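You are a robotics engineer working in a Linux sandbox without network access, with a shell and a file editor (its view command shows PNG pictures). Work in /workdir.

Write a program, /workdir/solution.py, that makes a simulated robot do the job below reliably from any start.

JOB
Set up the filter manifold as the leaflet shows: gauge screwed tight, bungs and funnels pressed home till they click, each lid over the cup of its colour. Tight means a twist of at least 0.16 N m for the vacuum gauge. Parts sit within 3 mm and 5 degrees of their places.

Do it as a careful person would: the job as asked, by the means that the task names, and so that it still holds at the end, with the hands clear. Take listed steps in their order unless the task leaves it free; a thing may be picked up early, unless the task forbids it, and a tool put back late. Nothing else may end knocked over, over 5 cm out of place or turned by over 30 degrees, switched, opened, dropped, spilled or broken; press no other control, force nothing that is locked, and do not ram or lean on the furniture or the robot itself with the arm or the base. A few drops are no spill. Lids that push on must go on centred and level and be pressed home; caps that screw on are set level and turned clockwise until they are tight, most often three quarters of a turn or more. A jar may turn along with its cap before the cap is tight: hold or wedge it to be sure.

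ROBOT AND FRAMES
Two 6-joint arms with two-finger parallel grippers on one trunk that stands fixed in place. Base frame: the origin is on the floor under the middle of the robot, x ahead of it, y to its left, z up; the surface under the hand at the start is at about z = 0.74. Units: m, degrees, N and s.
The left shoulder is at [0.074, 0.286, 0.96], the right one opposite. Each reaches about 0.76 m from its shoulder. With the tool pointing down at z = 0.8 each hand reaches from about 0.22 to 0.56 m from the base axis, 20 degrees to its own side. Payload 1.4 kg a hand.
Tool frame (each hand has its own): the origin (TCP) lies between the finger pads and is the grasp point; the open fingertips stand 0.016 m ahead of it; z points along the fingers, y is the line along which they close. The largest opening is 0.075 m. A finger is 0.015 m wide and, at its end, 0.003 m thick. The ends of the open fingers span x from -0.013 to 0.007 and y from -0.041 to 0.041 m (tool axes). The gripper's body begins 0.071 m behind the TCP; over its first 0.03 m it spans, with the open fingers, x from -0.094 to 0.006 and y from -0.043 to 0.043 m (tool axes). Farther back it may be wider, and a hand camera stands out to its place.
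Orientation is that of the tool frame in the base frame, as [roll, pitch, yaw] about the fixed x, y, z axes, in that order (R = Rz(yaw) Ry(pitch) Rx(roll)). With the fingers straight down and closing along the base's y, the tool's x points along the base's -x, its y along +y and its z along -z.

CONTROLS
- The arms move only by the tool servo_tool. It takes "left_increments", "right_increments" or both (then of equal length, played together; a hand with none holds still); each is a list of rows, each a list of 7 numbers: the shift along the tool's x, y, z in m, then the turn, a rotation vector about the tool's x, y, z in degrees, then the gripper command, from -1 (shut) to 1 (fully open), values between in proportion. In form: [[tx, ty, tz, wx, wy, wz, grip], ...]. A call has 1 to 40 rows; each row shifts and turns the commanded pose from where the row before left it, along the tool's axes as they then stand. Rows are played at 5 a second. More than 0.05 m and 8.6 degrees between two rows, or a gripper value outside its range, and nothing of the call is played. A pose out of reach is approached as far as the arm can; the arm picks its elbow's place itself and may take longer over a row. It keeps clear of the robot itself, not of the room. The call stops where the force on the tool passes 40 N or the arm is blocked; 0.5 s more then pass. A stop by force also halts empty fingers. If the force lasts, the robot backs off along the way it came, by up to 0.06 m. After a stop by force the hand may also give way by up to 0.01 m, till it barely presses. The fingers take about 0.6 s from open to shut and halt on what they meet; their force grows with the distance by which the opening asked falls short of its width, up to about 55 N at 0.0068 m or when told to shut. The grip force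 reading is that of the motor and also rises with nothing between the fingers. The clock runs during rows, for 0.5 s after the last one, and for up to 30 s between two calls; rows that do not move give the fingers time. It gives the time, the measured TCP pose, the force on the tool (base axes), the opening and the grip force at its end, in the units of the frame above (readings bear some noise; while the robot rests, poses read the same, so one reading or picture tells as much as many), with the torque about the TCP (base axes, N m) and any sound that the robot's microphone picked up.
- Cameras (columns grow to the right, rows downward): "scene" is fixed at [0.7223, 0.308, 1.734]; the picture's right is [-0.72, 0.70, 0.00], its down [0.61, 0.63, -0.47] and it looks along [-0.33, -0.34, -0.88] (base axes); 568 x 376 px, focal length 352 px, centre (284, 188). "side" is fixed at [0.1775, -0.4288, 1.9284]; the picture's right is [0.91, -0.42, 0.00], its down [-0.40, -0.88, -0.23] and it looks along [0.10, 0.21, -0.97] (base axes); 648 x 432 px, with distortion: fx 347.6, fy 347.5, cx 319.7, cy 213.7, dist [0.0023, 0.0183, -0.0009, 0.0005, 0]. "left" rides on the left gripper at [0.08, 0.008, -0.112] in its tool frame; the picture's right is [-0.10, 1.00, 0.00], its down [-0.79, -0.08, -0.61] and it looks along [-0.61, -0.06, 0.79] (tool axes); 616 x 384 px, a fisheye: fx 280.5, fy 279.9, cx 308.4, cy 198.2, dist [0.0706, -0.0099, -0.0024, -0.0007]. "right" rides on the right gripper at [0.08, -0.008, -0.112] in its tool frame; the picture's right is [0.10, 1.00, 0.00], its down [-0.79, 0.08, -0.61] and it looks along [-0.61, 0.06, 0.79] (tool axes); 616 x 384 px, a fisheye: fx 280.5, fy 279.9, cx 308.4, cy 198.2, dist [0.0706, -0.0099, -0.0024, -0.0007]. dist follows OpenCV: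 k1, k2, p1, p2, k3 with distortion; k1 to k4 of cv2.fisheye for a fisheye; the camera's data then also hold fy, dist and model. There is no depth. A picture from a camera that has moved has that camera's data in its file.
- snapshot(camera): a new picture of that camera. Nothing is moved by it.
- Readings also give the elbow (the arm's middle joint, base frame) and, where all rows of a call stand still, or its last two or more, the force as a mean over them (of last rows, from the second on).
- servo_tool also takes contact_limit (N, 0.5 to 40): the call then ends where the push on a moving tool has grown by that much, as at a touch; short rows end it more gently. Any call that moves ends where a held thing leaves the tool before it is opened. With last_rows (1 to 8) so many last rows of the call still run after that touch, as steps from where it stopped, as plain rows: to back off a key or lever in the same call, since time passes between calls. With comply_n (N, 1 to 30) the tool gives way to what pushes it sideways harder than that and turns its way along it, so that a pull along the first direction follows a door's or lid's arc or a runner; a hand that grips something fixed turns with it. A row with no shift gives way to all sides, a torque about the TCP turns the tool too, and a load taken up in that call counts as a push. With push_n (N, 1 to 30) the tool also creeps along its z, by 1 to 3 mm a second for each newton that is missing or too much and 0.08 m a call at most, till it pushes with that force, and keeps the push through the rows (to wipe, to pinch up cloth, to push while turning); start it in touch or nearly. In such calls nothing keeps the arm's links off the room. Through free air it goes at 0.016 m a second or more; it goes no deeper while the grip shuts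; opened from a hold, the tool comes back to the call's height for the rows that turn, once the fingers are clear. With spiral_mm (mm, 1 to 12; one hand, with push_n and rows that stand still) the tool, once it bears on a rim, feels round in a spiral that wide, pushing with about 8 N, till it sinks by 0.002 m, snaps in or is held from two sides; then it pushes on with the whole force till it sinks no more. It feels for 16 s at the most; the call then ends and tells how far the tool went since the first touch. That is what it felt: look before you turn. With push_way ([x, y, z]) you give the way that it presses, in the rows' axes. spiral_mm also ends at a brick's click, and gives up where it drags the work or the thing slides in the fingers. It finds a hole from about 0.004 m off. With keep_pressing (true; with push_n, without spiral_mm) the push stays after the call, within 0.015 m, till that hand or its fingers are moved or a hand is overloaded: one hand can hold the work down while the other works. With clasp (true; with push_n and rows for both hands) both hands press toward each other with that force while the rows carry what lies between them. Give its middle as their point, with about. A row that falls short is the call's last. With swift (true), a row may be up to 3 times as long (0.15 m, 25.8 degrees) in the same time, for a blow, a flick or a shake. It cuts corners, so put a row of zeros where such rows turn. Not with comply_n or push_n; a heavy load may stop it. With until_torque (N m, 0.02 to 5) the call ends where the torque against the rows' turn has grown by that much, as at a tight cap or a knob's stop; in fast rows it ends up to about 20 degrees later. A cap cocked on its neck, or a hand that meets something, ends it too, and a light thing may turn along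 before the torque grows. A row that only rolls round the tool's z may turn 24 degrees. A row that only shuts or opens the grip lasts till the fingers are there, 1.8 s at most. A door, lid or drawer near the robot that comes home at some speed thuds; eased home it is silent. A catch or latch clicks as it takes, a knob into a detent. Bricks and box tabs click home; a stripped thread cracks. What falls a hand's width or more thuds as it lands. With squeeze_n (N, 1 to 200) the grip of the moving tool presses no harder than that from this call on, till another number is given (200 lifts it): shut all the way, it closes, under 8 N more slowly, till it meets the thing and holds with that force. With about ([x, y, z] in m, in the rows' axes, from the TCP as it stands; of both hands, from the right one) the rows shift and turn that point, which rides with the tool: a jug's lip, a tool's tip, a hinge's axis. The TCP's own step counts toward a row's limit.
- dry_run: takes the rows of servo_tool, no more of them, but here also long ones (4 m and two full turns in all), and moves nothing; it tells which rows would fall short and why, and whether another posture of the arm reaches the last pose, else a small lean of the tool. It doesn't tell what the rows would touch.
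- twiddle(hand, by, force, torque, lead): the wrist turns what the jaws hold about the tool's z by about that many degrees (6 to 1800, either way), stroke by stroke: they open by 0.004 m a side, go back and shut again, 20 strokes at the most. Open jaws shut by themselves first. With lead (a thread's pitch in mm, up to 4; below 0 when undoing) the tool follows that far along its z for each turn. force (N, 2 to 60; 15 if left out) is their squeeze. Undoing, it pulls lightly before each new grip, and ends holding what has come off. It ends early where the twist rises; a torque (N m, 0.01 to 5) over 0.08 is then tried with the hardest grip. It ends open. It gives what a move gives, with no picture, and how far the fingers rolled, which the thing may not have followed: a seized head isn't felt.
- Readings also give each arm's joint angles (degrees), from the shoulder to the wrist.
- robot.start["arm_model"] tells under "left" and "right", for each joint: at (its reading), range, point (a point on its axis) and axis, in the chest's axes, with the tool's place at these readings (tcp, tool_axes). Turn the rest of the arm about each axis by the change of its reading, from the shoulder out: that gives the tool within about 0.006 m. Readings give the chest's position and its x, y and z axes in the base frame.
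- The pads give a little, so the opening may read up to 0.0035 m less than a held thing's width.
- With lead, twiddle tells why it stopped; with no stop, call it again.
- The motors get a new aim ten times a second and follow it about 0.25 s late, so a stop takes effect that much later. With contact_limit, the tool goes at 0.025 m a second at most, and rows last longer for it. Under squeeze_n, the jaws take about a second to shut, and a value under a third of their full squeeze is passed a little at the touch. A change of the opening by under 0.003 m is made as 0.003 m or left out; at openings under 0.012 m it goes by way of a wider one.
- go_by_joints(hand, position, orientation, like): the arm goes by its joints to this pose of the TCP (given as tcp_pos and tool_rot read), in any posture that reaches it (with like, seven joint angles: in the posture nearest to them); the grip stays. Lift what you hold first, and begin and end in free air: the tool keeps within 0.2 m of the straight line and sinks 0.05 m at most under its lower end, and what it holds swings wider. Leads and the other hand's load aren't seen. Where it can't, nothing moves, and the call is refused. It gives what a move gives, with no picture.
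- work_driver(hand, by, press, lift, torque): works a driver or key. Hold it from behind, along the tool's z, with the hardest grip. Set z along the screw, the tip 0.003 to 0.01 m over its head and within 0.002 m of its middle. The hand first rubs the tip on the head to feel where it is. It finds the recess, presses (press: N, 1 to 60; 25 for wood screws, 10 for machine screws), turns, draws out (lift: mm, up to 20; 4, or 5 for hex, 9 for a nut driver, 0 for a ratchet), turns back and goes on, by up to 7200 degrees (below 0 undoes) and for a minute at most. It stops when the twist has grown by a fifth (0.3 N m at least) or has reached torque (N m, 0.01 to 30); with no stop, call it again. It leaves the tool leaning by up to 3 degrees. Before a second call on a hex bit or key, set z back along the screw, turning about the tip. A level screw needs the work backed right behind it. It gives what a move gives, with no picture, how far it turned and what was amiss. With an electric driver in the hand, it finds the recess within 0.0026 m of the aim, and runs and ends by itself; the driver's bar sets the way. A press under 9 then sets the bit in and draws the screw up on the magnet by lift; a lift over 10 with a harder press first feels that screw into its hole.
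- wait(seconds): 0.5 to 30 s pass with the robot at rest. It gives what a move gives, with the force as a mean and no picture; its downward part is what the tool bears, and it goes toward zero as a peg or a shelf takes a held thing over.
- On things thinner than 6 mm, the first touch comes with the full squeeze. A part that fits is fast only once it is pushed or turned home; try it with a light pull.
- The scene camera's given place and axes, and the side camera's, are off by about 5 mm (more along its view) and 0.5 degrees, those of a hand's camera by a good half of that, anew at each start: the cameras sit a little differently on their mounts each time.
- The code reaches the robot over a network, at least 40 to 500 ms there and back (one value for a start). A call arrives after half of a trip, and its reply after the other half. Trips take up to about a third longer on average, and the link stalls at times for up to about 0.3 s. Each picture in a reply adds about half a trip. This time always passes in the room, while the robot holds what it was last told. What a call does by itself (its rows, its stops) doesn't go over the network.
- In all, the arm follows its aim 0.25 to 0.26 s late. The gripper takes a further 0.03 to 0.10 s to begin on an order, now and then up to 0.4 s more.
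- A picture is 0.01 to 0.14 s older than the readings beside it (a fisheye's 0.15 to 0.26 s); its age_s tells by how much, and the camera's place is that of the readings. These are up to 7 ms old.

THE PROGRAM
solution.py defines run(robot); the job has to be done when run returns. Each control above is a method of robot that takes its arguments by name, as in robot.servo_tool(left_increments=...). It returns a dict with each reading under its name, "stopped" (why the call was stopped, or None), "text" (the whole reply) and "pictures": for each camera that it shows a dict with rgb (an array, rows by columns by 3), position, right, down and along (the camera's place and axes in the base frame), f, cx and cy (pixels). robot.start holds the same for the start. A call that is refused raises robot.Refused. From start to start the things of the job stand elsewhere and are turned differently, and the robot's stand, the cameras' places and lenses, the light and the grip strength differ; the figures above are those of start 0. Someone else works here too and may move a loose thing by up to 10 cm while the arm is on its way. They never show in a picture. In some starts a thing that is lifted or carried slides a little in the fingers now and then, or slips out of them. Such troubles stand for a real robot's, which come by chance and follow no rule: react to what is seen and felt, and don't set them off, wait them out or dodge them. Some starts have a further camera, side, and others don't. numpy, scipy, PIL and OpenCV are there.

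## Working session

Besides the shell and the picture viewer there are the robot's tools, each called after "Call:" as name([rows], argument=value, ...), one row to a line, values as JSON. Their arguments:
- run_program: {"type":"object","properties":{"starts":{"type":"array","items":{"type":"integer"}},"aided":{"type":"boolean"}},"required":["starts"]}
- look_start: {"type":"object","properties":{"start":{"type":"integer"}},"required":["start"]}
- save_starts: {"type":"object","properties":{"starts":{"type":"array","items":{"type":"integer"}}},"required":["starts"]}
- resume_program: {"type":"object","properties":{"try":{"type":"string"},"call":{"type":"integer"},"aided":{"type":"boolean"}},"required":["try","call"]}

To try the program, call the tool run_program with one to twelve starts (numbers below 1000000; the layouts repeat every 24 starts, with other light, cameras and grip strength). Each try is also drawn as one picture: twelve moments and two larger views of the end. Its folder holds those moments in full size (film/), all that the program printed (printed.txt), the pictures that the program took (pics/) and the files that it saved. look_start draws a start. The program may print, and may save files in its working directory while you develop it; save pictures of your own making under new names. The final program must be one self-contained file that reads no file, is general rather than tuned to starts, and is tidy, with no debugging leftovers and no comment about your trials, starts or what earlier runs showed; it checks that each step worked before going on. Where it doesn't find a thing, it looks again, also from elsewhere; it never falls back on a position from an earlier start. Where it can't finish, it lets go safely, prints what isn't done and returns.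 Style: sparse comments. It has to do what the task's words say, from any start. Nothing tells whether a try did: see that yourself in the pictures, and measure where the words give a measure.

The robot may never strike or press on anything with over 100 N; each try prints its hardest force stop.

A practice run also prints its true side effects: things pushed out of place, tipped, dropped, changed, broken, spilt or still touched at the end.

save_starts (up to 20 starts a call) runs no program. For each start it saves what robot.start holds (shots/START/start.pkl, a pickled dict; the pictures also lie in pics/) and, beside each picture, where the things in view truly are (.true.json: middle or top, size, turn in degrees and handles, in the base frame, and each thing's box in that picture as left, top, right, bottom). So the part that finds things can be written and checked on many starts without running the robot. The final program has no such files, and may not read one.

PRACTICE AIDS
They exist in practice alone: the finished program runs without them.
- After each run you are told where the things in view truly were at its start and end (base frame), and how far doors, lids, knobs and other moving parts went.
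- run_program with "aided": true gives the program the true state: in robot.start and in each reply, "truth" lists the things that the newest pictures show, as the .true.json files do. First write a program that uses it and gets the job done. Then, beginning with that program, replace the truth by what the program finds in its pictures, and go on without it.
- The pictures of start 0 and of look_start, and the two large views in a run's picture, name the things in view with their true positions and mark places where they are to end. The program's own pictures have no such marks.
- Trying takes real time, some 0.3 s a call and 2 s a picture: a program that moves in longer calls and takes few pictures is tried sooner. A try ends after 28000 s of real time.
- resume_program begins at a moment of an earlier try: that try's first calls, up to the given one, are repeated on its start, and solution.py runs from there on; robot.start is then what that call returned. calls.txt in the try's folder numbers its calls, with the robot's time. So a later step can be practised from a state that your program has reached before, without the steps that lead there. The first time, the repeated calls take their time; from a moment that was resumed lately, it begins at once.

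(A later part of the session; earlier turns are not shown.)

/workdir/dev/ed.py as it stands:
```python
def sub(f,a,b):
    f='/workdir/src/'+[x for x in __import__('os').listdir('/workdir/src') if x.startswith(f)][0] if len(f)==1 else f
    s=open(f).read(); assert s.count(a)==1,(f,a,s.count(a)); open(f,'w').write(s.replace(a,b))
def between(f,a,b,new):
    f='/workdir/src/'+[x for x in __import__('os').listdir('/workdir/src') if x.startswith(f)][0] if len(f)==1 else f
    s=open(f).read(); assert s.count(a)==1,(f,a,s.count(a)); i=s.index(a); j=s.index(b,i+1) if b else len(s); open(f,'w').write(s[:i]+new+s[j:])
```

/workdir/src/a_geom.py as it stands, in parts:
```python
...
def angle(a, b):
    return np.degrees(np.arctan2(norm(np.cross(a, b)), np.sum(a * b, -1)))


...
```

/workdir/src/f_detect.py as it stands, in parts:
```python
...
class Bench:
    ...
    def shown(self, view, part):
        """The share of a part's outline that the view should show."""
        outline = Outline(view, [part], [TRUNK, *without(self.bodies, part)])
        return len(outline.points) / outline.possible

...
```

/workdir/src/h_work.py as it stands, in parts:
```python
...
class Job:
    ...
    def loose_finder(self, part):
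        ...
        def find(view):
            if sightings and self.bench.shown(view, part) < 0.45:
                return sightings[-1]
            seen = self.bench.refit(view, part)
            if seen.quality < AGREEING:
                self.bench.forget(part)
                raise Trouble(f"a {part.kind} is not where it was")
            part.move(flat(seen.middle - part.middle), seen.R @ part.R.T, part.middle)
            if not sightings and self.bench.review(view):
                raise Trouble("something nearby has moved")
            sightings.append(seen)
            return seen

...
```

```bash
cd /workdir; cat src/f_detect.py
```

```text
# ---------------------------------------------------------------- finding things

CELL = 0.004
BENCH = np.stack(np.meshgrid(np.arange(0.1, 0.9, CELL), np.arange(-1.0, 0.5, CELL), [TABLE]), -1)[:, :, 0]
IN_REACH = np.minimum(*(norm(flat(BENCH - shoulder(hand))) for hand in SIDE)) < 0.8
KIT = {("gauge", None): 1, ("bung", None): 3, ("support", None): 3, ("disc", None): 3, ("funnel", None): 3,
       **{("lid", colour): 1 for colour in COLOURS}}
# The paint that gives each kind away, with that paint's height and radius.
LOOKS = {"gauge": ("dial", 0.032, 0.024), "bung": ("brown", 0.02, 0.018), "support": ("cream", 0.04, 0.024),
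         "disc": ("speckled", 0.009, 0.018), "funnel": ("amber", 0.035, 0.028), "lid": (None, 0.012, 0.026),
         "rack": ("slate", 0.025, 0.06)}
# The tilts at which each kind can rest, and how readily each is believed.
RESTS = {"gauge": {0: 1, 180: 0.9, 51: 0.9, 90: 0.8}, "bung": {0: 1, 180: 0.95, 71: 0.9, 90: 0.9},
         "support": {0: 1, 58: 0.9, 180: 0.8, 90: 0.8, 116: 0.8}, "disc": {0: 1, 90: 0.65},
         "funnel": {90: 1, 0: 1, 180: 0.9}, "lid": {0: 1, 138: 0.9, 180: 0.85}}
# In the leaflet's order: the height of each part's foot when it is home, when it has surely entered,
# and when it first meets its seat (mm).
SEATS = {"gauge": (58, 63.5, 70), "bung": (64, 73, 80), "support": (68, 83, 92), "disc": (119, 127, 124),
         "funnel": (116.5, 120.5, 124), "lid": (184, 187.7, 191.5)}
PLACES = [(kind, index) for kind in SEATS for index in range(1 if kind == "gauge" else 3)]


def without(bodies, *left_out):
    return [body for body in bodies if body not in left_out]


def around(bodies, point, reach):
    return [body for body in bodies if norm(body.middle - point) < body.shape.size + reach]


def visible(view, points, covers):
    seen = view.shows(points)
    for cover in covers:
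        seen[seen] = ~cover.hides(points[seen], view.p, -0.0004)
    return seen


def best_views(views, body, others, count):
    """The nearest views that show most of a body."""
    worth = np.array([visible(view, body.corners[::5], others).mean() ** 2 / norm(view.p - body.middle)
                      for view in views])
    return [views[i] for i in np.argsort(-worth)[:count] if worth[i] > 0.4 * worth.max()]


def paint_map(views, paint, height, radius):
    """For each cell of the bench, how much of this paint the views show round it at that height."""
    points = BENCH + height * Z
    total, weight = np.zeros((2, *BENCH.shape[:2]), np.float32)
    for view in views:
        steepness = (view.p[2] - points[..., 2]) / norm(points - view.p) - 0.3
        window = np.ix_(*(np.nonzero(np.any(steepness > 0, axis))[0] for axis in (1, 0)))
        share = view.shows(points[window]) * np.maximum(steepness[window], 0) ** 3
        total[window] += share * view.painted(paint, points[window])
        weight[window] += share
    inner, outer = (cv2.GaussianBlur(total / (weight + 0.001), (0, 0), k * radius / CELL) for k in (0.65, 1.6))
    return (inner - 1.2 * outer) * IN_REACH * weight / (weight + 0.02)


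def peaks(values, count):
    tops = np.argwhere((values == cv2.dilate(values, np.ones((9, 9), np.uint8))) & (values > 0.03))
    return [BENCH[i, j] for i, j in sorted(tops, key=lambda top: -values[tuple(top)])[:count]]


def resting(kind, spot, tilt=0, yaw=0, colour=None):
    """A body on the table with its middle over the spot."""
    shape, R = SHAPES[kind], turn(2, yaw) @ turn(1, tilt)
    return Body(kind, flat(spot - R @ shape.middle) + (TABLE - np.min(shape.corners @ R[2])) * Z, R, colour)


def leaning(body):
    return [body] + [body.tilted(turn(2, yaw)[:, 0], 27 if yaw % 60 else 13) for yaw in range(0, 360, 30)]


def paint_share(views, body, others):
    shares = []
    for paint, points in body.shape.paints.items():
        points = body.p + points @ body.R.T
        hits = [hit for view in views
                for hit in view.painted(paint or body.colour, points[visible(view, points, [body, *others])])]
        if len(hits) > 3:
            shares.append(np.mean(hits))
    return np.sqrt(np.mean(shares) * np.min(shares)) if shares else 0.0


def rate(views, body, others):
    """How sure it is that the body is there, from 0 to 1."""
    edges = slide(views, [body], others, np.zeros((1, 3)))
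    shown = max((len(o.points) / o.possible for o in outlines(views, [body], others)), default=0)
    return edges * min(1.0, 0.1 + 1.2 * paint_share(views, body, others)) * min(1.0, shown / 0.8)


def likeliest(views, guesses, others, reach, spread=ON_TABLE):
    """The guess that, once fitted, agrees best with the views."""
    for body in guesses:
        body.quality = slide(views[:2], [body], others, grid(reach, max(0.002, reach / 13)))
        body.quality *= 0.1 + paint_share(views[:2], body, others)
    guesses = sorted(guesses, key=lambda body: -body.quality)[:3]
    for body in guesses:
        fit(views, [body], others, spread)
        body.quality = rate(views, body, others)
    return max(guesses, key=lambda body: body.quality)


def identify(views, kind, spot, colour, others, tilts, spread):
    """The likeliest pose of a part near the spot, among these tilts."""
    others = around(others, spot, 0.2)
    views, best = best_views(views, resting(kind, spot), others, 3), None
    for tilt in tilts:
        belief = RESTS[kind][tilt]
        guesses = [resting(kind, spot, tilt, yaw, colour) for yaw in range(0, 360, 15 if tilt % 180 else 360)]
        body = likeliest(views, guesses, others, 0.012 + 0.45 * SHAPES[kind].size, spread)
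        body.quality *= belief
        if best is None or body.quality > best.quality:
            best = body
        if best.quality > 0.55:
            break
    return best


def clashes(body, others):
    return any(norm(body.middle - other.middle) < 0.027 or other.distance(body.middle) < 0.004
               or other.distance(body.corners).min() < -0.009 for other in others)


def detect(views, kind, colour, others, count, tilts, spread=ON_TABLE):
    paint, height, radius = LOOKS[kind]
    spots = [spot for spot in peaks(paint_map(views, paint or colour, height, radius), 40)
             if all(body.distance(spot + height * Z) > 0 and norm(flat(body.middle - spot)) > 0.02 for body in others)]
    return [identify(views, kind, spot, colour, others, tilts, spread) for spot in spots[:count]]


def find_manifold(views):
    red, green, blue = (peaks(paint_map(views, colour, 0.058, 0.018), 8) for colour in COLOURS)
    guesses = [Body("manifold", spot - CUPS[1] / 1000 * unit(way), turn(2, heading(way) + slack))
               for spot in green for way in [b - spot for b in blue] + [spot - r for r in red]
               if abs(norm(way) - 0.09) < 0.025 for slack in (-6, -3, 0, 3, 6)]
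    for _ in range(2):
        fits = [likeliest(best_views(views, body, (), 4), [body], (), 0.016) for body in guesses]
        best = max((body for body in fits if body.quality > 0.7 * LIKELY), key=lambda body: body.quality, default=None)
        guesses = [best.tilted(Z, slack) for slack in range(-4, 5) if best]
    return best


def find_rack(views, others):
    spots = [spot for spot in peaks(paint_map(views, *LOOKS["rack"]), 12)
             if all(other.distance(spot) > 0.04 for other in others)][:5]
    racks = [likeliest(best_views(views, resting("rack", spot), others, 4),
                       [resting("rack", spot, 0, yaw) for yaw in range(0, 180, 6)], others, 0.03) for spot in spots]
    return sorted((rack for rack in racks if rack.quality > 0.7 * LIKELY), key=lambda rack: -rack.quality)[:1]


def find_obstacles(landmarks):
    """The leaflet as a wedge, and a post under each other high landmark."""
    marks = landmarks[(landmarks[:, 2] > TABLE + 0.062) & (norm(flat(landmarks)) < 1.2)]
    trios = marks[np.random.default_rng(0).integers(len(marks), size=(200, 3))]
    normals = unit(np.cross(trios[:, 1] - trios[:, 0], trios[:, 2] - trios[:, 0]))
    level = (np.abs(np.einsum("kni,ki->kn", marks - trios[:, :1], normals)) < 0.008) & (norm(normals) > 0.5)[:, None]
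    sheet = marks[level[level.sum(1).argmax()]]
    middle = sheet.mean(0)
    normal = np.linalg.svd(sheet - middle)[2][2]
    along = unit(np.cross(normal, Z))
    up = np.cross(along, normal) / np.cross(along, normal)[2]
    spans = np.sort((sheet - middle) @ along)
    spans = max(np.split(spans, np.nonzero(np.diff(spans) > 0.12)[0] + 1), key=len)
    face = np.array([middle + s * along + (z - middle[2]) * up
                     for s in (spans.min() - 0.025, spans.max() + 0.025) for z in (TABLE, sheet[:, 2].max() + 0.02)])
    wedge = Shape(blocks=[1000 * np.vstack([face, flat(face + 0.2 * up) + TABLE * Z])])
    leaflet = Body("leaflet", np.zeros(3), np.eye(3), shape=wedge)
    posts = marks[(leaflet.distance(marks) > 0.12) & (marks[:, 2] > TABLE + 0.095)]
    return [leaflet] + [Body("post", top, np.eye(3), shape=POST) for top in posts]


POST = Shape(tubes=[(0, 0, 35, -300, 20)])


class Bench:
    """What is known of the things on the bench."""

    def __init__(self, views, landmarks, manifold):
        self.fixed = find_obstacles(landmarks)
        self.manifold, self.astray = manifold, False
        self.loose, self.doubted, self.seated, self.done = [], [], [], []
        self.fixed += find_rack(views, self.bodies)
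        self.find_missing(views)
        self.area = ConvexHull([body.middle[:2] for body in self.loose] + list(self.manifold.corners[:, :2]))

    @property
    def assembly(self):
        return [self.manifold] + [self.slot(*place) for place in self.seated]

    @property
    def bodies(self):
        return self.fixed + self.assembly + self.loose

    @property
    def obstacles(self):
        return self.bodies + [self.slot(*place) for place in self.unsure_places()]

    def slot(self, kind, index):
        """A part of this kind at its place."""
        spot = np.array([PORT if kind == "gauge" else CUPS[index], 0, SEATS[kind][0]]) / 1000
        colour = COLOURS[index] if kind == "lid" else None
        return Body(kind, self.manifold.p + self.manifold.R @ spot, self.manifold.R, colour)

    def open_places(self, kind):
        return [place for place in PLACES if place[0] == kind and place not in self.seated]

    def missing(self):
        known = [(body.kind, body.colour) for body in self.bodies]
        return {name: count - known.count(name) for name, count in KIT.items() if known.count(name) < count}

    def unsure_places(self):
        """The places that are due next and whose part is missing, so that it may be sitting there."""
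        due = next((kind for kind, index in PLACES if (kind, index) not in self.done), None)
        return [place for place in self.open_places(due) if (due, self.slot(*place).colour) in self.missing()]

    def find_missing(self, views, faintest=LIKELY):
        """Adds what the views show of the missing parts: first in their usual poses, then in any."""
        for usual, least in ((True, CERTAIN), (False, faintest)):
            found = []
            for (kind, colour), count in self.missing().items():
                tilts = list(RESTS[kind])[:1 if usual else None]
                found += detect(views, kind, colour, self.bodies, count + (7 if kind == "gauge" else 3), tilts)
            for body in sorted(found, key=lambda body: -body.quality):
                if body.quality > least and (body.kind, body.colour) in self.missing():
                    taken = self.bodies + [other for other in self.doubted if other.kind == body.kind]
                    self.loose += [] if clashes(body, taken) else [body]

    def forget(self, part):
        """Counts a part as missing; if it was never certain, the next search passes over its spot."""
        self.loose.remove(part)
        self.doubted += [part] if 0 < part.quality < CERTAIN else []

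    def refit(self, view, part):
        """A loose part as the view shows it."""
        others = [TRUNK, *around(without(self.bodies, part), part.middle, 0.2)]
        tilt = 0 if part.corners[:, 2].min() < TABLE + 0.015 else 3
        return locate(view, [part], others, 0.015, [5, 5, 3, tilt, tilt, 10])

    def shown(self, view, part):
        """The share of a part's outline that the view should show."""
        outline = Outline(view, [part], [TRUNK, *without(self.bodies, part)])
        return len(outline.points) / outline.possible

    def review(self, view):
        """Forgets the loose parts that the view should show but doesn't, and returns them."""
        gone = [part for part in around(self.loose, view.p, 0.3)
                if self.shown(view, part) > 0.9 and self.refit(view, part).quality < AGREEING]
        self.loose = without(self.loose, *gone)
        return gone

    def occupied(self, view, place):
        """Whether the view shows a part at a place; a funnel is see-through, so its outline may have to do."""
        slot, others = self.slot(*place), self.neighbours(place)
        if norm(view.p - slot.middle) > 0.35:
            return False
        part = locate(view, leaning(slot), others, 0.02, [5, 5, 5, 4, 4, 0])
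        if part.kind == "funnel" and part.quality > 0.78 and norm(part.p - slot.p) < 0.007:
            return self.shown(view, part) > 0.25
        return part.quality > CERTAIN and rate([view], part, others) > LIKELY

    def find_again(self, views):
        """Looks for what has gone missing, on the table and at the places that are due next."""
        manifold = self.astray and len(views) > 1 and find_manifold(views)
        if manifold:
            self.manifold, self.astray = manifold, False
        for place in [] if self.astray else PLACES:
            if place in self.unsure_places() and self.occupied(views[-1], place):
                self.seated.append(place)
        if len(views) > 1:
            self.find_missing(views)

    def sight(self, view, place, covers):
        """A part at its place, as the view shows the manifold and what sits on it."""
        slot, fits = self.slot(*place), []
        places = [other for other in without(self.seated, place) if other[0] != "disc"]
        covers = covers + self.loose + [self.slot(*other) for other in without(self.seated, *places)]
        for shifts in (None, across(view, slot.p, 0.004, [0]), across(view, slot.p, 0.016, DEPTHS)):
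            whole = [self.manifold.at(self.manifold.p), *(self.slot(*other) for other in places)]
            fits.append((fit([view], whole, covers, [3, 3, 2, 0.15, 0.15, 0.7], pivot=slot.p, shifts=shifts), whole))
        quality, whole = max(fits, key=lambda found: found[0])
        manifold, parts = whole[0], dict(zip(places, whole[1:]))
        self.astray = quality < AGREEING
        if self.astray:
            raise Trouble("the manifold is not where it was")
        slot.move(manifold.p - self.manifold.p, manifold.R @ self.manifold.R.T, self.manifold.p)
        if quality > 0.6 and len(Outline(view, [manifold], covers + whole[1:]).points) > 100:
            self.manifold = manifold.at(flat(manifold.p) + TABLE * Z, turn(2, heading(manifold.R[:, 0])))
        # Supports sit in their bungs with some play.
        stack = [parts[other] for other in parts if other[1] == place[1] and other[0] in ("support", "funnel")]
        if stack:
            seat = (slot.p - stack[0].p) @ stack[0].R
            if fit([view], stack, covers + without(whole, *stack), [1, 1, 0.3, 0.7, 0.7, 0], pivot=slot.p) > AGREEING:
                slot.p = stack[0].p + stack[0].R @ seat
        slot.quality = quality
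        return slot

    def aim(self, view, place, load):
        """Where a held part has to go; looking down a funnel, the disc is what shows best."""
        slot = self.sight(view, place, [load])
        if load.kind == "funnel" and angle(view.p - slot.p, Z) < 25:
            lift = (SEATS["disc"][0] - SEATS["funnel"][0]) / 1000 * Z
            disc = Body("disc", slot.p + lift, slot.R)
            if fit([view], [disc], [load], [3, 3, 0.3, 0, 0, 0], shifts=grid(0.007, 0.001)) > CERTAIN:
                slot.p = disc.p - lift
        return slot

    def neighbours(self, place):
        return self.fixed + self.loose + [self.manifold] + [self.slot(*other) for other in without(self.seated, place)]

    def clear_of(self, place):
        """All bodies except a part that sits askew at this place."""
        return without(self.bodies, *around(self.loose, self.slot(*place).middle, 0))

    def inspect(self, view, place):
        """What the view shows at a place: the part or None, how it ought to sit, and whether it does."""
        slot, others = self.sight(view, place, []), self.neighbours(place)
        if slot.kind == "disc":
            share = paint_share([view], slot, others)
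            return slot if share > 0.3 else None, slot, share > 0.88
        part = locate(view, [slot], others, 0.012, [3, 3, 3, 3, 3, 0])
        if part.quality < 0.6:
            part = locate(view, leaning(slot), others, 0.015, [5, 5, 5, 4, 4, 0])
        if part.quality < (CERTAIN if paint_share([view], part, others) > 0.2 else 0.7):
            return None, slot, False
        off = part.middle - slot.middle
        aside = norm(np.cross(off, unit(slot.middle - view.p)))
        return part, slot, aside < 0.0035 and norm(off) < 0.011 and angle(part.axis, slot.axis) < 8

    def reopen(self, place, part):
        """Counts a place as empty again, and a part that sits askew there as loose."""
        self.seated, self.done = without(self.seated, place), without(self.done, place)
        self.loose += [part] if part else []
        raise Trouble(f"a {place[0]} " + ("sits askew" if part else "is not at its place"))
```

```bash
cd /workdir; cat src/g_plan.py; cat build.sh; cat dev/hook.py dev/rec.py
```

```text
# ---------------------------------------------------------------- keeping clear

def hand_balls():
    """Balls that fill the shut hand: place and radius, the room that each needs (mm), and its finger's side."""
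    balls = []
    for z in (16, 10, 3, -6, -15, -25, -35, -45, -55, -64):
        low, high, thickness = (np.interp(z, FINGER[:, 0], column) for column in FINGER.T[1:])
        spots = [(x, thickness) for x in np.linspace(low, high, int((high - low) / 14) + 2)] + [(low, 0), (high, 0)]
        balls += [(x, side * y, z, 0, 2.5 - 0.06 * z, side) for x, y in spots for side in (-1, 1)]
    balls += [(*spot, 14, 7, 0) for spot in box((-84, -57, -31, -4), (-32, -11, 11, 32), (-78, -98))]
    balls += [(-44, 0, z, 33, 8, 0) for z in (-120, -145, -170, -190)]
    balls += [(x, 0, -128, 14, 5, 0) for x in (5, 28, 50, 70)] + [(92, y, -126, 22, 6, 0) for y in (-8, 8)]
    return np.array(balls) / [1000, 1000, 1000, 1000, 1000, 1]


BALLS = hand_balls()
# The forearm's and the wrist's balls, as shares of the last three joints' points and of the wrist motor's axis.
LINKS = np.array([(1 - s, s, 0, 0) for s in np.linspace(0.3, 1, 7)]
                 + [(0, 0.5, 0.5, 0), (0, 0, 1, 0.035), (0, 0, 1, 0.075)])
RADII = np.r_[BALLS[:, 3], [0.044] * len(LINKS)]
NEEDS = np.r_[BALLS[:, 4], [0.008] * len(LINKS)]
HOVER = 0.07


def arm_balls(arm, q, gap):
    p, R, joints, axes = arm.chain(q)
    local = BALLS[:, :3] + np.multiply.outer(gap, BALLS[:, 5:] * Y / 2)
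    links = LINKS @ np.concatenate([joints[:, 2:5], SIDE[arm.hand] * axes[:, 4:5]], 1)
    return np.concatenate([p[:, None] + local @ R.transpose(0, 2, 1), links], 1)


def clearance(points, bodies, reach, floor=TABLE - 0.003):
    """How far each point is from the floor and from the bodies; right up to the given reach."""
    least = (points[..., 2] - floor).ravel()
    reach, spots = np.broadcast_to(reach, points.shape[:-1]).ravel(), points.reshape(-1, 3)
    low, high = np.float32(spots.T - reach).copy(), np.float32(spots.T + reach).copy()
    for body in bodies:
        corners = np.float32(body.corners)[:, :, None]
        near = np.nonzero(np.all((high > corners.min(0)) & (low < corners.max(0)), 0))[0]
        if len(near):
            least[near] = np.minimum(least[near], body.distance(spots[near]))
    return least.reshape(points.shape[:-1])


def slack(arm, q, bodies, floor=TABLE - 0.003, gap=None):
    """For each posture, the room that the arm and its load have to spare."""
    points, sizes = arm_balls(arm, q, arm.gap if gap is None else gap), RADII + NEEDS
    if arm.held:
        p, R = arm.fk(q)
        points = np.concatenate([points, p[:, None] + arm.held.corners[::2] @ R.transpose(0, 2, 1)], 1)
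        sizes = np.r_[sizes, np.zeros(points.shape[1] - len(sizes))]
    return np.min(clearance(points, [TRUNK, *bodies], sizes + 0.03, floor) - sizes, 1)


def raised(arm, q):
    """Postures above and behind the given one, the nearest first."""
    p, R = arm.fk(q)
    lift, back = np.array([(z, r) for z in (0, 0.04, 0.08, 0.13, 0.19, 0.26) for r in (0, 0.07, 0.16)]).T[:, :, None]
    shifts = lift * Z - back * unit(flat(p - shoulder(arm.hand)))
    postures = [arm.reach(p + shift, R, 4) for shift in sorted(shifts, key=norm)]
    low, high = limits(arm.zero)
    return np.clip(postures, low + [2, 2, 28, 2, 2, 2], high - 2)


def find_path(arm, goal, bodies):
    """Postures that lead to the goal, well above the bench except near both ends."""
    start = arm.joints
    ends = arm.fk(np.array([start, goal]))[0]
    given = np.minimum(slack(arm, np.array([start, goal]), bodies), 0.004) - 0.003

    def free(q):
        away = norm(arm.fk(q)[0][:, None] - ends)
        floor = TABLE - 0.003 + np.clip(0.4 * away.min(1, keepdims=True) - 0.01, 0, 0.06)
        return slack(arm, q, bodies, floor) > np.minimum((given + 0.2 * away).min(1), 0.02)

    nodes = np.vstack([raised(arm, q) for q in (start, (start + goal) / 2, goal)])
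    nodes = np.vstack([start, goal, nodes[free(nodes)]])
    marks = arm_balls(arm, nodes, arm.gap)[:, ::12]
    lengths = norm(marks[:, None] - marks).max(2) + 0.01
    checked = set()
    while True:
        total, onward = dijkstra(lengths, indices=1, return_predecessors=True)
        if np.isinf(total[0]):
            raise Trouble("no free way for the arm")
        path = [0]
        while path[-1] != 1:
            path.append(onward[path[-1]])
        legs = set(zip(path, path[1:])) - checked
        if not legs:
            return nodes[path[1:]]
        for a, b in legs:
            if free(np.linspace(nodes[a], nodes[b], int(lengths[a, b] / 0.012) + 2)).all():
                checked.add((a, b))
            else:
                lengths[a, b] = lengths[b, a] = 0


# ---------------------------------------------------------------- choosing grasps

# Where each kind can be held: width, height of the fingers' lowest point and depth in the fingers (mm),
# the tool's roll and a cost. Rolled by 90 degrees, the fingers reach farthest and pinch a support's near edge.
GRIPS = {"gauge": [(48, 16, 4, 0, 0), (48, 17, 9, 0, 1)],
         "bung": [(38, 18.5, 11, 0, 0), (27, 1, 11, 0, 1)],
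         "support": [(54, 35, 7, 0, 0), (54, 39, 10, 0, 0.6), (54, 38, 7, -15, 1), (54, 38, 7, 15, 1),
                     (25, 33, 26, 90, 3)],
         "disc": [(40, 1.5, 7, 0, 0)],
         "funnel": [(55.5, 45, 0, 0, 0), (55.5, 30, 0, 0, 0.1), (55.5, 58, 8, 0, 0.4), (55.5, 4, 0, 0, 1)],
         "lid": [(17.5, 13, 8, 0, 0), (58, 2, 10, 0, 1)]}
HOP = 1.5
STROKE_STEP = 6


class Grasps:
    """Tool poses in a part's frame: one row for each grip and lean, one column for each heading."""

    def __init__(self, kind):
        width, floor, depth, roll, self.cost, lean = np.transpose(
            [(*grip, lean) for grip in GRIPS[kind] for lean in range(-180, 180, 6)
             if grip[3] < 90 or 66 <= abs(lean) <= 78])
        height = floor + (16 - depth) * abs(np.cos(np.radians(lean))) + 6 * abs(np.sin(np.radians(lean)))
        self.width, self.slant = width / 1000, np.where(roll < 90, 0.7, 1)[:, None]
        self.R = tool(np.arange(0, 360, 12), lean[:, None]) @ turn(2, roll[:, None])
        self.p = (height[:, None, None] * Z - depth[:, None, None] * self.R[..., 2]) / 1000


GRASPS = {kind: Grasps(kind) for kind in GRIPS}


def opening(width, R):
    """The gap that leaves room round a part; the hand's height is least certain."""
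    return np.minimum(width + 0.014 + 0.012 * R[..., 2, 1] ** 2, OPEN)


def way_out(p, R):
    """The way along which open fingers come free: upward, and away from the robot's beam."""
    up = Z + X * np.clip((0.22 - p[..., :1]) / 0.04, 0, 1)
    return unit(up - R[..., 1] * np.sum(up * R[..., 1], -1, keepdims=True))


def posture_costs(arm, p, R, rise=0.0, slant=0.7):
    """How awkward each tool pose is for the arm; infinite where it is out of reach."""
    q, margin = arm.ik(p, R)
    above, spare = arm.ik(p + rise * Z, R)
    margin, sideways = np.min([margin, spare, above[..., 3] + 80], 0), q[..., 4] / 90 - 1
    cost = (0.4 * (angle(R[..., 2], -Z) / 45) ** 2 + 3 * R[..., 2, 1] ** 2 + 0.1 * (q[..., 5] / 100) ** 2
            + 0.45 * sideways ** 2 + 2 * sideways ** 8 + 0.3 * np.maximum(1 - margin / 6, 0) ** 2)
    return np.where((margin > 1) & (R[..., 2, 2] < 0.2) & (abs(R[..., 2, 1]) < slant), cost, np.inf)


def room_costs(arm, p, R, gap, body, others, blindness=1):
    """How cramped the hand is at each pose round the body, and on its way there."""
    balls, way = arm_balls(arm, arm.ik(p, R)[0], gap), way_out(p, R)[:, None]
    others, room = [TRUNK, *around(others, body.p, 0.3)], np.full(len(p), 3.0)
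    for lift in np.linspace(0, HOVER, 4):
        alive = room > 1
        spare = clearance(balls[alive] + lift * way[alive], others, RADII + 3 * NEEDS) - RADII
        room[alive] = np.minimum(room[alive], np.min(spare / NEEDS, 1, initial=3))
    room[clearance(balls, [body], 0.002).min(1) < 0.001] = 0
    blind = clearance(np.linspace(p + R @ arm.mount[0], body.middle, 10)[1:-2], others, 0.002).min(0) < 0.001
    return np.where(room > 1, (3 - room) ** 2 / 2 + blindness * blind, np.inf)


def view_costs(arm, p, R, point):
    """How far beyond the near edge of the hand's picture the point lies at each tool pose."""
    seen = (np.einsum("...i,...ij", point - p, R) - arm.mount[0]) @ arm.mount[1]
    return 0.4 * np.maximum(np.degrees(np.arctan2(-seen[..., 1], seen[..., 2])) - 35, 0)


class Stop:
    """A part at one pose, with each arm's best way to hold it there by each grasp."""

    def __init__(self, arms, body, others, rise=0.0, watched=()):
        self.arms, self.body, self.grasps = arms, body, GRASPS[body.kind]
        frame = turn(2, heading(body.axis)) @ turn(1, angle(body.axis, Z))
        self.p, self.R = body.p + self.grasps.p @ frame.T, frame @ self.grasps.R
        costs = np.full((len(arms), *self.p.shape[:2]), np.inf)
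        for arm, cost in zip(arms, costs):
            least = posture_costs(arm, self.p, self.R, rise, self.grasps.slant)
            least += sum(view_costs(arm, self.p, self.R, point) for point in watched)
            rank = least.argsort(1).argsort(1)
            for first, last in ((0, 1), (1, 5), (5, 99)):
                todo = np.nonzero((rank >= first) & (rank < last) & (least < cost.min(1, keepdims=True) - 0.05))
                gaps = opening(self.grasps.width[todo[0]], self.R[todo])
                cost[todo] = least[todo] + room_costs(arm, self.p[todo], self.R[todo], gaps, body, others)
        self.costs, self.headings = costs.min(2) + self.grasps.cost / 2, costs.argmin(2)

    def hold(self, choice):
        """Arm, width and tool pose for an index into the costs."""
        hand, grasp = np.unravel_index(choice, self.costs.shape)
        pose = grasp, self.headings[hand, grasp]
        return self.arms[hand], self.grasps.width[grasp], self.p[pose], self.R[pose]


def longest_stroke(arms, body, grip_at, gap, others):
    """The arm and the tool frames that turn an upright part farthest clockwise in one grasp."""
    strokes = []
    for arm, lean in ((arm, lean) for arm in arms for lean in (0, 12, 24, 36)):
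        R = tool(heading(body.p - shoulder(arm.hand)) + np.arange(108, -109, -STROKE_STEP), lean)
        p = np.tile(body.p + grip_at, (len(R), 1))
        bad = np.isinf(posture_costs(arm, p, R)) | (room_costs(arm, p, R, gap, body, others, blindness=0) > 0.3)
        for run in np.split(np.arange(len(R)), np.nonzero(bad)[0]):
            strokes.append((np.sum(~bad[run]) / (1 + lean / 8), arm, R[run[~bad[run]]]))
    _, arm, frames = max(strokes, key=lambda stroke: stroke[0])
    if len(frames) < 6:
        raise Trouble(f"no room to turn the {body.kind}")
    return arm, frames


def free_spots(bench, others, count):
    """Roomy spots on the table, within both arms' reach where possible."""
    spots = BENCH[::3, ::3].reshape(-1, 3)
    inside = -np.max(spots[:, :2] @ bench.area.equations[:, :2].T + bench.area.equations[:, 2], 1)
    spots = spots[(inside > -0.01) & (spots[:, 0] > 0.25)]
    room = np.minimum(clearance(spots + 0.03 * Z, others, 0.1, 0), 0.09)
    reaches = np.array([norm(flat(spots - shoulder(hand))) for hand in SIDE])
    worth = np.where(room > 0.05, room - 0.3 * np.maximum(reaches.max(0), 0.5) - np.maximum(reaches.min(0), 0.42), -9)
    chosen = []
    while len(chosen) < count and worth.max() > -9:
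        chosen.append(spots[worth.argmax()])
        worth[norm(spots - chosen[-1]) < 0.06] = -9
    return chosen


def best_route(start, relays, goal, direct=True):
    """The cost and the stops of the cheapest way to carry a part, with a new grasp at each stop."""
    stops = [start, *relays, goal]
    costs = np.array([stop.costs.ravel() for stop in stops])
    links = np.nan_to_num(np.min(costs[:, None] + costs, 2) + HOP, posinf=0)
    links[-1, 0] *= direct
    total, onward = dijkstra(links, indices=len(stops) - 1, return_predecessors=True)
    route = [0]
    while onward[route[-1]] >= 0:
        route.append(onward[route[-1]])
    return total[0], [stops[i] for i in route]


def find_drag(arms, part, others):
    """The arm, the tool pose and the shift by which a fingertip draws a part toward a spot within grasp."""
    arm = min(arms, key=lambda arm: norm(part.p - shoulder(arm.hand)))
    bearing = heading(part.p - shoulder(arm.hand))
    yaw, pitch, roll = np.reshape(np.meshgrid(range(-18, 19, 6), range(30, 76, 3), [60, 84, 102]), (3, -1))
    R = np.concatenate([tool(bearing + yaw, pitch) @ turn(2, side * roll) for side in (-1, 1)])
    heights = part.corners[:, 2]
    p = part.corners[heights > heights.max() - 0.001].mean(0) - R @ FINGERTIP
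    reaching = np.minimum(*(arm.ik(p + lift * Z, R)[1] for lift in (-0.006, 0.03))) > 2
    p, R = p[reaching], R[reaching]
    for length in (0.05, 0.08, 0.11, 0.14) if len(p) else ():
        for veer in (0, 20, -20, 40, -40, 60, -60):
            steps = np.linspace(0, -length * turn(2, bearing + veer)[:, 0], 8)
            if (clearance(part.middle + steps[2:], others, 0.06, 0).min() > part.shape.size + 0.006
                    and Stop(arms, part.at(part.p + steps[-2]), others).costs.min() < HOP):
                room = np.minimum.accumulate([np.where(margin > 1, slack(arm, q, others, gap=0), -1)
                                              for q, margin in (arm.ik(p + step, R) for step in steps)])
                last = np.sum(room.max(1) > 0) - 1
                if last > 1:
                    best = np.argmax(np.minimum(room[last], 0.005) - 0.001 * R[:, 2, 2])
                    return arm, p[best], R[best], steps[last]
    return None


def table_poses(bench, part, tilt, count):
    """The part at this tilt on so many free spots, and the bodies to keep clear of."""
    others = without(bench.bodies, part) + [bench.slot(*place) for place in PLACES if place not in bench.seated]
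    return [(resting(part.kind, spot, tilt, yaw, part.colour), others)
            for spot in free_spots(bench, others, count) for yaw in range(0, 360, 30 if tilt % 180 else 360)]


def relay_poses(bench, part):
    """Where a part is set down for a new grasp: upright, or else lying."""
    lying = [tilt for tilt in RESTS[part.kind] if tilt % 180]
    return table_poses(bench, part, 0, 6), table_poses(bench, part, lying[0], 3)


def find_route(bench, start, goal, direct=True):
    """The direct way if it is easy, else one by way of the table."""
    relays = []
    cost, route = best_route(start, relays, goal, direct)
    for enough, poses in zip((2 * HOP + 0.3, 3 * HOP + 1), relay_poses(bench, start.body)):
        if cost > enough:
            relays += [Stop(start.arms, *pose) for pose in poses]
            cost, route = best_route(start, relays, goal, direct)
    return cost, route


def find_turn(bench, start):
    """A stop on the table with an overturned part as near to upright as one grasp can bring it."""
    for tilt in (18, 36, 54, 72, 78, 84, *range(90, 181, 18)) if np.isfinite(start.costs.min()) else ():
        stops = [Stop(start.arms, *pose) for pose in table_poses(bench, start.body, tilt, 2)]
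        costs = [np.min(start.costs + stop.costs) for stop in stops]
        if np.isfinite(costs).any():
            return stops[np.argmin(costs)]
    return None


def find_rests(bench, arm):
    """Poses on the table that the held part can be given, each with the tool's frame; the easiest first."""
    rests = []
    for pose, others in sum(relay_poses(bench, arm.held), []):
        R = pose.R @ turn(2, np.arange(0, 360, 12)) @ arm.held.R.T
        p = pose.p - R @ arm.held.p
        costs = posture_costs(arm, p, R, slant=1) + room_costs(arm, p, R, opening(arm.gap, R), pose, others)
        if np.isfinite(costs.min()):
            rests.append((costs.min() + HOP * (1 - pose.axis[2]), pose, R[costs.argmin()]))
    return [rest[1:] for rest in sorted(rests, key=lambda rest: rest[0])]
cd /workdir; cat src/*.py dev/rec.py dev/hook.py $1 > solution.py; python dev/names.py solution.py


# dev hooks
import traceback, os
cv2.setNumThreads(1)
RB=None; JOB=None
def mm(x): return ' '.join('%.1f'%(1e3*k) for k in np.ravel(x))
def L(*a): log('%d %.0f'%(RB.n,RB.last['time']),*a)
def tr(kind,p):
    T=[t for t in RB.truth or [] if kind in t['name'] and (kind=='lid' or 'lid' not in t['name'])]
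    t=min(T,key=lambda t:norm(t['centre']-p),default=None)
    return t if t and (kind=='manifold' or norm(t['centre']-p)<.04) else None
def rel(b):
    """true minus believed place of b, relative to the manifold, in the frame along/across the view"""
    t,m,M=tr(b.kind,b.middle),tr('manifold',b.p),JOB.bench.manifold
    if not(t and m): return ''
    e=M.R@(turn(2,m['yaw']).T@np.subtract(t['centre'],m['centre'])-(b.middle-M.middle)@M.R); p,R=JOB.arm.pose
    return 'ERR '+mm(e@turn(2,heading(b.p-p-R@JOB.arm.mount[0])))+' tilt %s'%t['tilt']
def show(view,bodies,tag):
    im=cv2.resize(view.rgb[...,::-1],None,fx=2,fy=2,interpolation=cv2.INTER_CUBIC)
    for b in bodies:
        for u in Outline(view,[b],without(bodies,b)).pixels: cv2.circle(im,tuple(((u*2+.5)*16).round().astype(int).tolist()),14,(255,0,255),-1,cv2.LINE_AA,4)
    cv2.imwrite('fit_%03d_%s.jpg'%(RB.n,tag),im[20:660,300:940][::-1,::-1])
def wrap(cls,name,before=None,after=None):
    f=getattr(cls,name)
    def g(*a,**k):
        s=before(*a,**k) if before else None
        r=f(*a,**k)
        if after: after(r,s,*a,**k)
        return r
    setattr(cls,name,g)
def state(a): p,R=a.pose; return 'p %s F %s M %s gap %.1f %s'%(mm(p),a.reply[a.hand+'_ft_force'],a.reply[a.hand+'_moment'],a.gap*1e3,a.reply.get('heard') or '')
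def desc(b): return '%s %s at %s tilt %.0f'%(b.colour or '',b.kind,mm(b.middle),angle(b.axis,Z))
def hd(s,c): a,w,p,R=s.hold(c); q=a.ik(p,R)[0]; return 'pitch %.0f roll %.0f cost %.1f'%(angle(R[:,2],-Z),q[5],s.costs.flat[c])
def a_choose(c,s,j,costs):
    if getattr(j,'pend',None): a,b,place=j.pend; j.pend=None; b_carry(j,a,b,place,c)
wrap(Job,'choose',None,a_choose)
def b_carry(j,a,b,place,c): L('CARRY',a.hold(c)[0].hand,desc(a.body),hd(a,c),'->',place or desc(b.body),hd(b,c),'grip',GRIPS[a.body.kind][c%a.costs.shape[1]//60],'cpu %.0f'%_time.process_time())
wrap(Job,'carry',lambda j,a,b,place=None:setattr(j,'pend',(a,b,place)))
wrap(Job,'drag',lambda j,b,*a:(L('DRAG',desc(b),mm(a[-1])),setattr(RB,'task',(RB.n,b.kind,b.middle,None))))
wrap(Job,'withdraw',lambda j:j.arm.held is None and L('  withdraw',state(j.arm)))
wrap(Trouble,'__init__',lambda s,m:L('TROUBLE',m,state(JOB.arm)))
wrap(Job,'survey',None,lambda r,s,j:(L('SURVEY',r.missing(),'q %.2f'%r.manifold.quality,[b.kind for b in r.fixed]),pickle.dump(([(a.errors,a.mount,a.white) for a in j.arms]),open('cal.pkl','wb'))))
wrap(Job,'search',lambda j:(L('SEARCH',j.bench.missing()),list(j.bench.loose))[1],lambda r,s,j:L(' found',*[desc(b) for b in without(j.bench.loose,*s)],j.bench.missing()))
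wrap(Bench,'refit',None,lambda r,s,B,w,b:((sys._getframe(2).f_code.co_name=='find' or r.quality<.4) and L('  refit',b.kind,mm(r.middle-b.middle),'q %.2f'%r.quality),r.quality<.4 and show(w,[r],'refit')))
def rel2(b,sl,pl):
    t,m,M=tr(b.kind,b.middle),tr('manifold',b.p),JOB.bench.manifold
    if m: RB.tm=m
    m=RB.__dict__.get('tm')
    if not(t and m): return ''
    e=M.R@(turn(2,m['yaw']).T@np.subtract(t['centre'],m['centre'])-(JOB.bench.slot(*pl).middle-M.middle)@M.R)-(b.middle-sl.middle); p,R=JOB.arm.pose
    return 'ERR '+mm(e@turn(2,heading(b.p-p-R@JOB.arm.mount[0])))+' tilt %s'%t['tilt']
def a_sight(r,s,B,w,pl,cov):
    RB.slot=r
    if cov: L('  sight',mm(r.p-s),'q %.2f'%r.quality,rel2(cov[0],r,pl)); show(w,[b.at(b.p+r.p-B.slot(*pl).p) for b in B.assembly]+cov,'sight')
wrap(Bench,'sight',lambda B,w,pl,c:B.slot(*pl).p,a_sight)
wrap(Arm,'check_load',lambda a,w:a.load,lambda r,s,a,w:norm(r.p-s.p)>1e-6 and L('  SLID',mm((r.middle-s.middle)@a.pose[1]),'turn %.1f'%angle(r.axis,s.axis)))
wrap(Arm,'press',None,lambda r,s,a,f,t:L('  press',f,state(a),'above '+mm(a.load.p[2]-RB.slot.p[2]) if a.held and 'slot' in RB.__dict__ else ''))
wrap(Arm,'settle',lambda *a:RB.n,lambda r,s,a,p,R,w=.0008:norm((a.pose[0]-p)*[1,1,.6])>w and L('  settle',RB.n-s,'left',mm(a.pose[0]-p)))
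wrap(Job,'grasp',None,lambda r,s,j,*a:L('  shut',state(j.arm)))
def a_servo(r,s,a,rows,**k):
    if 'until_torque' in k: L('  stroke',r,'q6 %.0f'%a.joints[5],state(a))
    if 'reach' in a.reply['text']: L('  REACH',[l for l in a.reply['text'].splitlines() if 'reach' in l][0][-110:],a.read_joints().round())
    if a.reply.get('heard') and 'push_n' not in k: L('  HEARD',a.reply['heard'])
wrap(Arm,'servo',None,a_servo)
def a_inspect(r,s,B,w,pl):
    b,sl,ok=r; b=b or sl.at(sl.p); L(' INSPECT' if sys._getframe(2).f_code.co_name=='secure' else '  inspect',pl,ok,mm((b.middle-sl.middle)@turn(2,heading(b.p-w.p))),'tilt %.1f q %.2f'%(angle(b.axis,Z),b.quality),'true',rel2(sl,sl,pl)); show(w,[b],'inspect')
wrap(Bench,'inspect',None,a_inspect)
import sys
LOOKS_F=open('looks.pkl','wb')
def a_look(w,s,a):
    B=JOB.bench; d=lambda b:b and (b.kind,b.p.copy(),b.R.copy(),b.colour)
    pickle.dump(dict(n=RB.n,by=sys._getframe(2).f_code.co_name,hand=a.hand,pose=a.pose,gap=a.gap,held=d(a.held),manifold=d(B.manifold),loose=[d(b) for b in B.loose],seated=list(B.seated),done=list(B.done),task=getattr(RB,'__dict__').get('task')),LOOKS_F); LOOKS_F.flush()
wrap(Arm,'look',None,a_look)
wrap(Job,'carry',lambda j,a,b,place=None:setattr(RB,'task',(RB.n,a.body.kind,a.body.middle,place)))
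wrap(Job,'secure',lambda j,place:setattr(RB,'task',(RB.n,place[0],None,place)))
wrap(Job,'survey',None,lambda r,s,j:pickle.dump(([(b.kind,b.p,b.R,b.shape.__dict__) for b in r.fixed],r.area),open('fixed.pkl','wb')))
RUN=run
def run(robot):
    global RB
    RB=Rec(robot); wrap(Job,'__init__',lambda j,r:globals().update(JOB=j))
    try: RUN(RB); L('DONE cpu %.0f'%_time.process_time(),JOB.undone())
    except Exception: L('FAILED',traceback.format_exc()); print('failed')
wrap(Bench,'sight',None,lambda r,s,*a:setattr(RB,'sp',r.p.copy()))
wrap(Bench,'aim',None,lambda r,s,*a:norm(r.p-RB.sp)>0 and L('  disc aim',mm(r.p-RB.sp)))


import pickle, time as _time
LOG=open('log.txt','w'); v=np.array
np.set_printoptions(precision=4,suppress=True,linewidth=200)
def log(*a): print(*a,file=LOG,flush=True)
class Rec:
    def __init__(s,robot): s.r=robot;s.Refused=robot.Refused;s.start=s.last=robot.start;s.n=0;s.f=open('calls.pkl','wb');s.truth=robot.start.get('truth');s.put('start',{},robot.start)
    def put(s,n,k,r):
        r=dict(r); r['pictures']={c:{a:b for a,b in p.items() if a!='rgb'} for c,p in (r.get('pictures') or {}).items()}
        pickle.dump((n,k,r),s.f); s.f.flush()
    def __getattr__(s,n):
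        def f(**k):
            s.n+=1
            r=getattr(s.r,n)(**k)
            if 'time' in r: s.last=r
            if n=='snapshot': s.truth=r.get('truth')
            s.put(n,k,r)
            return r
        return f
```

```bash
cd /workdir/dev; export OMP_NUM_THREADS=1 OPENBLAS_NUM_THREADS=1
python - <<'E'
from ed import *
sub('h','''            if sightings and self.bench.shown(view, part) < 0.45:
                return sightings[-1]
''','''            grazing = part.kind == "disc" and angle(view.p - part.middle, Z) > 68
            if sightings and (grazing or self.bench.shown(view, part) < 0.45):
                return sightings[-1]
''')
E
cd ..; sh build.sh; cat dev/simplan.py | head -60
```

```text
undefined: []
attrs? ['suppress']
unused: []
long: []
exec(open('/workdir/dev/lib.py').read())
def fake(s):
    B=pickle.load(open(f'/workdir/dev/cal/bench{s}.pkl','rb'))
    K=pickle.load(open(f'/workdir/dev/cal/{s}.pkl','rb'))[0]; arms=[]
    for h in SIDE:
        a=Arm.__new__(Arm); a.hand=h; a.errors,a.mount,a.white=K[h]; a.held=None; arms.append(a)
    return arms,B
class Sim(Job):
    def __init__(j,s): j.arms,j.B=fake(s); j.arm=j.arms[1]; j.setbacks=j.fittings=0; j.begun=set(); j.shifted=[]; j.dice=np.random.default_rng(0); j.out=[]; j.bench=None
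    def survey(j): return j.B
    def search(j): pass
    def check_stacks(j): pass
    def let_go(j): j.out.append('TROUBLE')
    def secure(j,place): j.bench.done.append(place)
    def drag(j,part,arm,p,R,shift):
        j.out.append('DRAG:%s:%.0f'%(part.kind[:3],1e3*norm(shift))); j.bench.loose.remove(part); j.bench.loose.append(part.at(part.p+shift*.85))
    def carry(j,a,b,place=None):
        k=j.choose(a.costs+b.costs); j.arm=a.hold(k)[0]; pa,pb=angle(a.hold(k)[3][:,2],-Z),angle(b.hold(k)[3][:,2],-Z)
        if not place or (a.costs+b.costs).flat[k]>1.5: j.out.append('%s:%s%.0f>%.0f%s=%.1f'%(a.body.kind[:3],j.arm.hand[0],pa,pb,'' if place else '_%.0f'%angle(b.body.axis,Z),(a.costs+b.costs).flat[k]))
        j.bench.loose.remove(a.body); (j.bench.seated.append(place) if place else j.bench.loose.append(b.body))
if __name__=='__main__':
  for s in map(int,sys.argv[1:]):
    j=Sim(s); t=time.time(); low=[(b.kind,round(float(angle(b.axis,Z))),(b.middle[:2]*1e3).round()) for b in j.B.loose if b.quality<.36]
    try: j.work()
    except Trouble as e: j.out.append(str(e))
    print(s,'%.0fs'%(time.time()-t),*j.out,*low,flush=True)
```

```bash
cd /workdir/dev; export OMP_NUM_THREADS=1 OPENBLAS_NUM_THREADS=1
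(timeout 560 python simplan.py $(seq 0 11) > o1.txt 2>&1 &) ; timeout 560 python simplan.py $(seq 12 23) > o2.txt 2>&1; sleep 5; cat o1.txt o2.txt | cut -c1-260
```

```text
0 5s fun:r22>18_90=0.5 fun:l48>42_0=0.9
1 8s DRAG:dis:50 dis:r48>48=1.9 fun:l30>60=2.0 fun:r30>60=2.1 lid:l30>30_0=0.4
2 7s bun:r24>24=2.3 fun:l24>24_90=0.2 fun:r36>54=1.8 ('support', 0, array([ 602., -438.]))
3 3s
4 4s sup:r48>48=1.7 fun:r18>72=1.8 fun:r32>60=2.2 fun:r24>66=2.1
5 9s sup:r60>2_58=2.6 fun:l49>48_90=2.1 fun:r32>60=1.7 ('support', 0, array([ 572., -683.])) ('support', 0, array([ 741., -483.]))
6 8s fun:r18>18_90=0.4 fun:l32>30_90=0.6 fun:r24>66=2.2
7 7s fun:r43>48_0=1.7 fun:l22>18_90=0.4 fun:r24>66=2.0
8 3s fun:l0>90=2.9
9 8s fun:l17>78=3.1 fun:l18>18_90=0.2 fun:l12>12_90=0.1 fun:r42>48_0=0.9 lid:l36>36_0=0.5
10 4s fun:l12>90=3.9
12 11s sup:r66>8_58=6.6 DRAG:dis:47 DRAG:dis:50 fun:l22>72=2.4 fun:l42>48_0=1.1 lid:l18>18_0=0.1
13 4s fun:r24>66=2.0 fun:r22>72=2.3
14 3s fun:r17>78=3.0 fun:l42>48=1.6
15 3s sup:r48>48=1.8 fun:r17>78=2.4
16 4s fun:r30>60=1.9 fun:l24>66=2.0 fun:r43>48_0=1.3
17 7s dis:r42>42=1.6 DRAG:dis:50 fun:l24>66=2.1 fun:l12>78=2.4
18 9s sup:r66>13_58=6.6 sup:r54>54=3.9 fun:l48>42_0=1.0 fun:l12>90=3.5 lid:l30>30_0=0.4
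19 6s sup:r60>60_0=2.3 dis:r42>42=2.3 fun:l33>24_90=1.3
20 5s dis:r48>48=1.9 fun:l24>66=2.0 fun:r24>66=2.0 fun:r18>72=2.2 lid:l36>36_0=0.7
21 6s sup:r20>20_58=0.2 fun:r32>60=2.9 fun:l27>66=1.8 fun:l48>42_0=0.9
22 10s sup:r34>32_58=0.5 DRAG:dis:31 DRAG:dis:80 fun:r18>72=2.7
23 4s sup:r48>48=1.6 dis:r42>42=2.4 fun:l12>78=2.3 lid:l24>24_0=0.2
```

```bash
cd /workdir/dev; sleep 5; tail -1 o1.txt; cd ..; sh build.sh; df -h . | tail -1
```

```text
11 10s fun:r24>66=2.0 DRAG:fun:50 fun:l43>42_90=1.0 fun:r18>72=2.1
undefined: []
attrs? ['suppress']
unused: []
long: []
/dev/vda        252G  3.5G   78G   5% /
```

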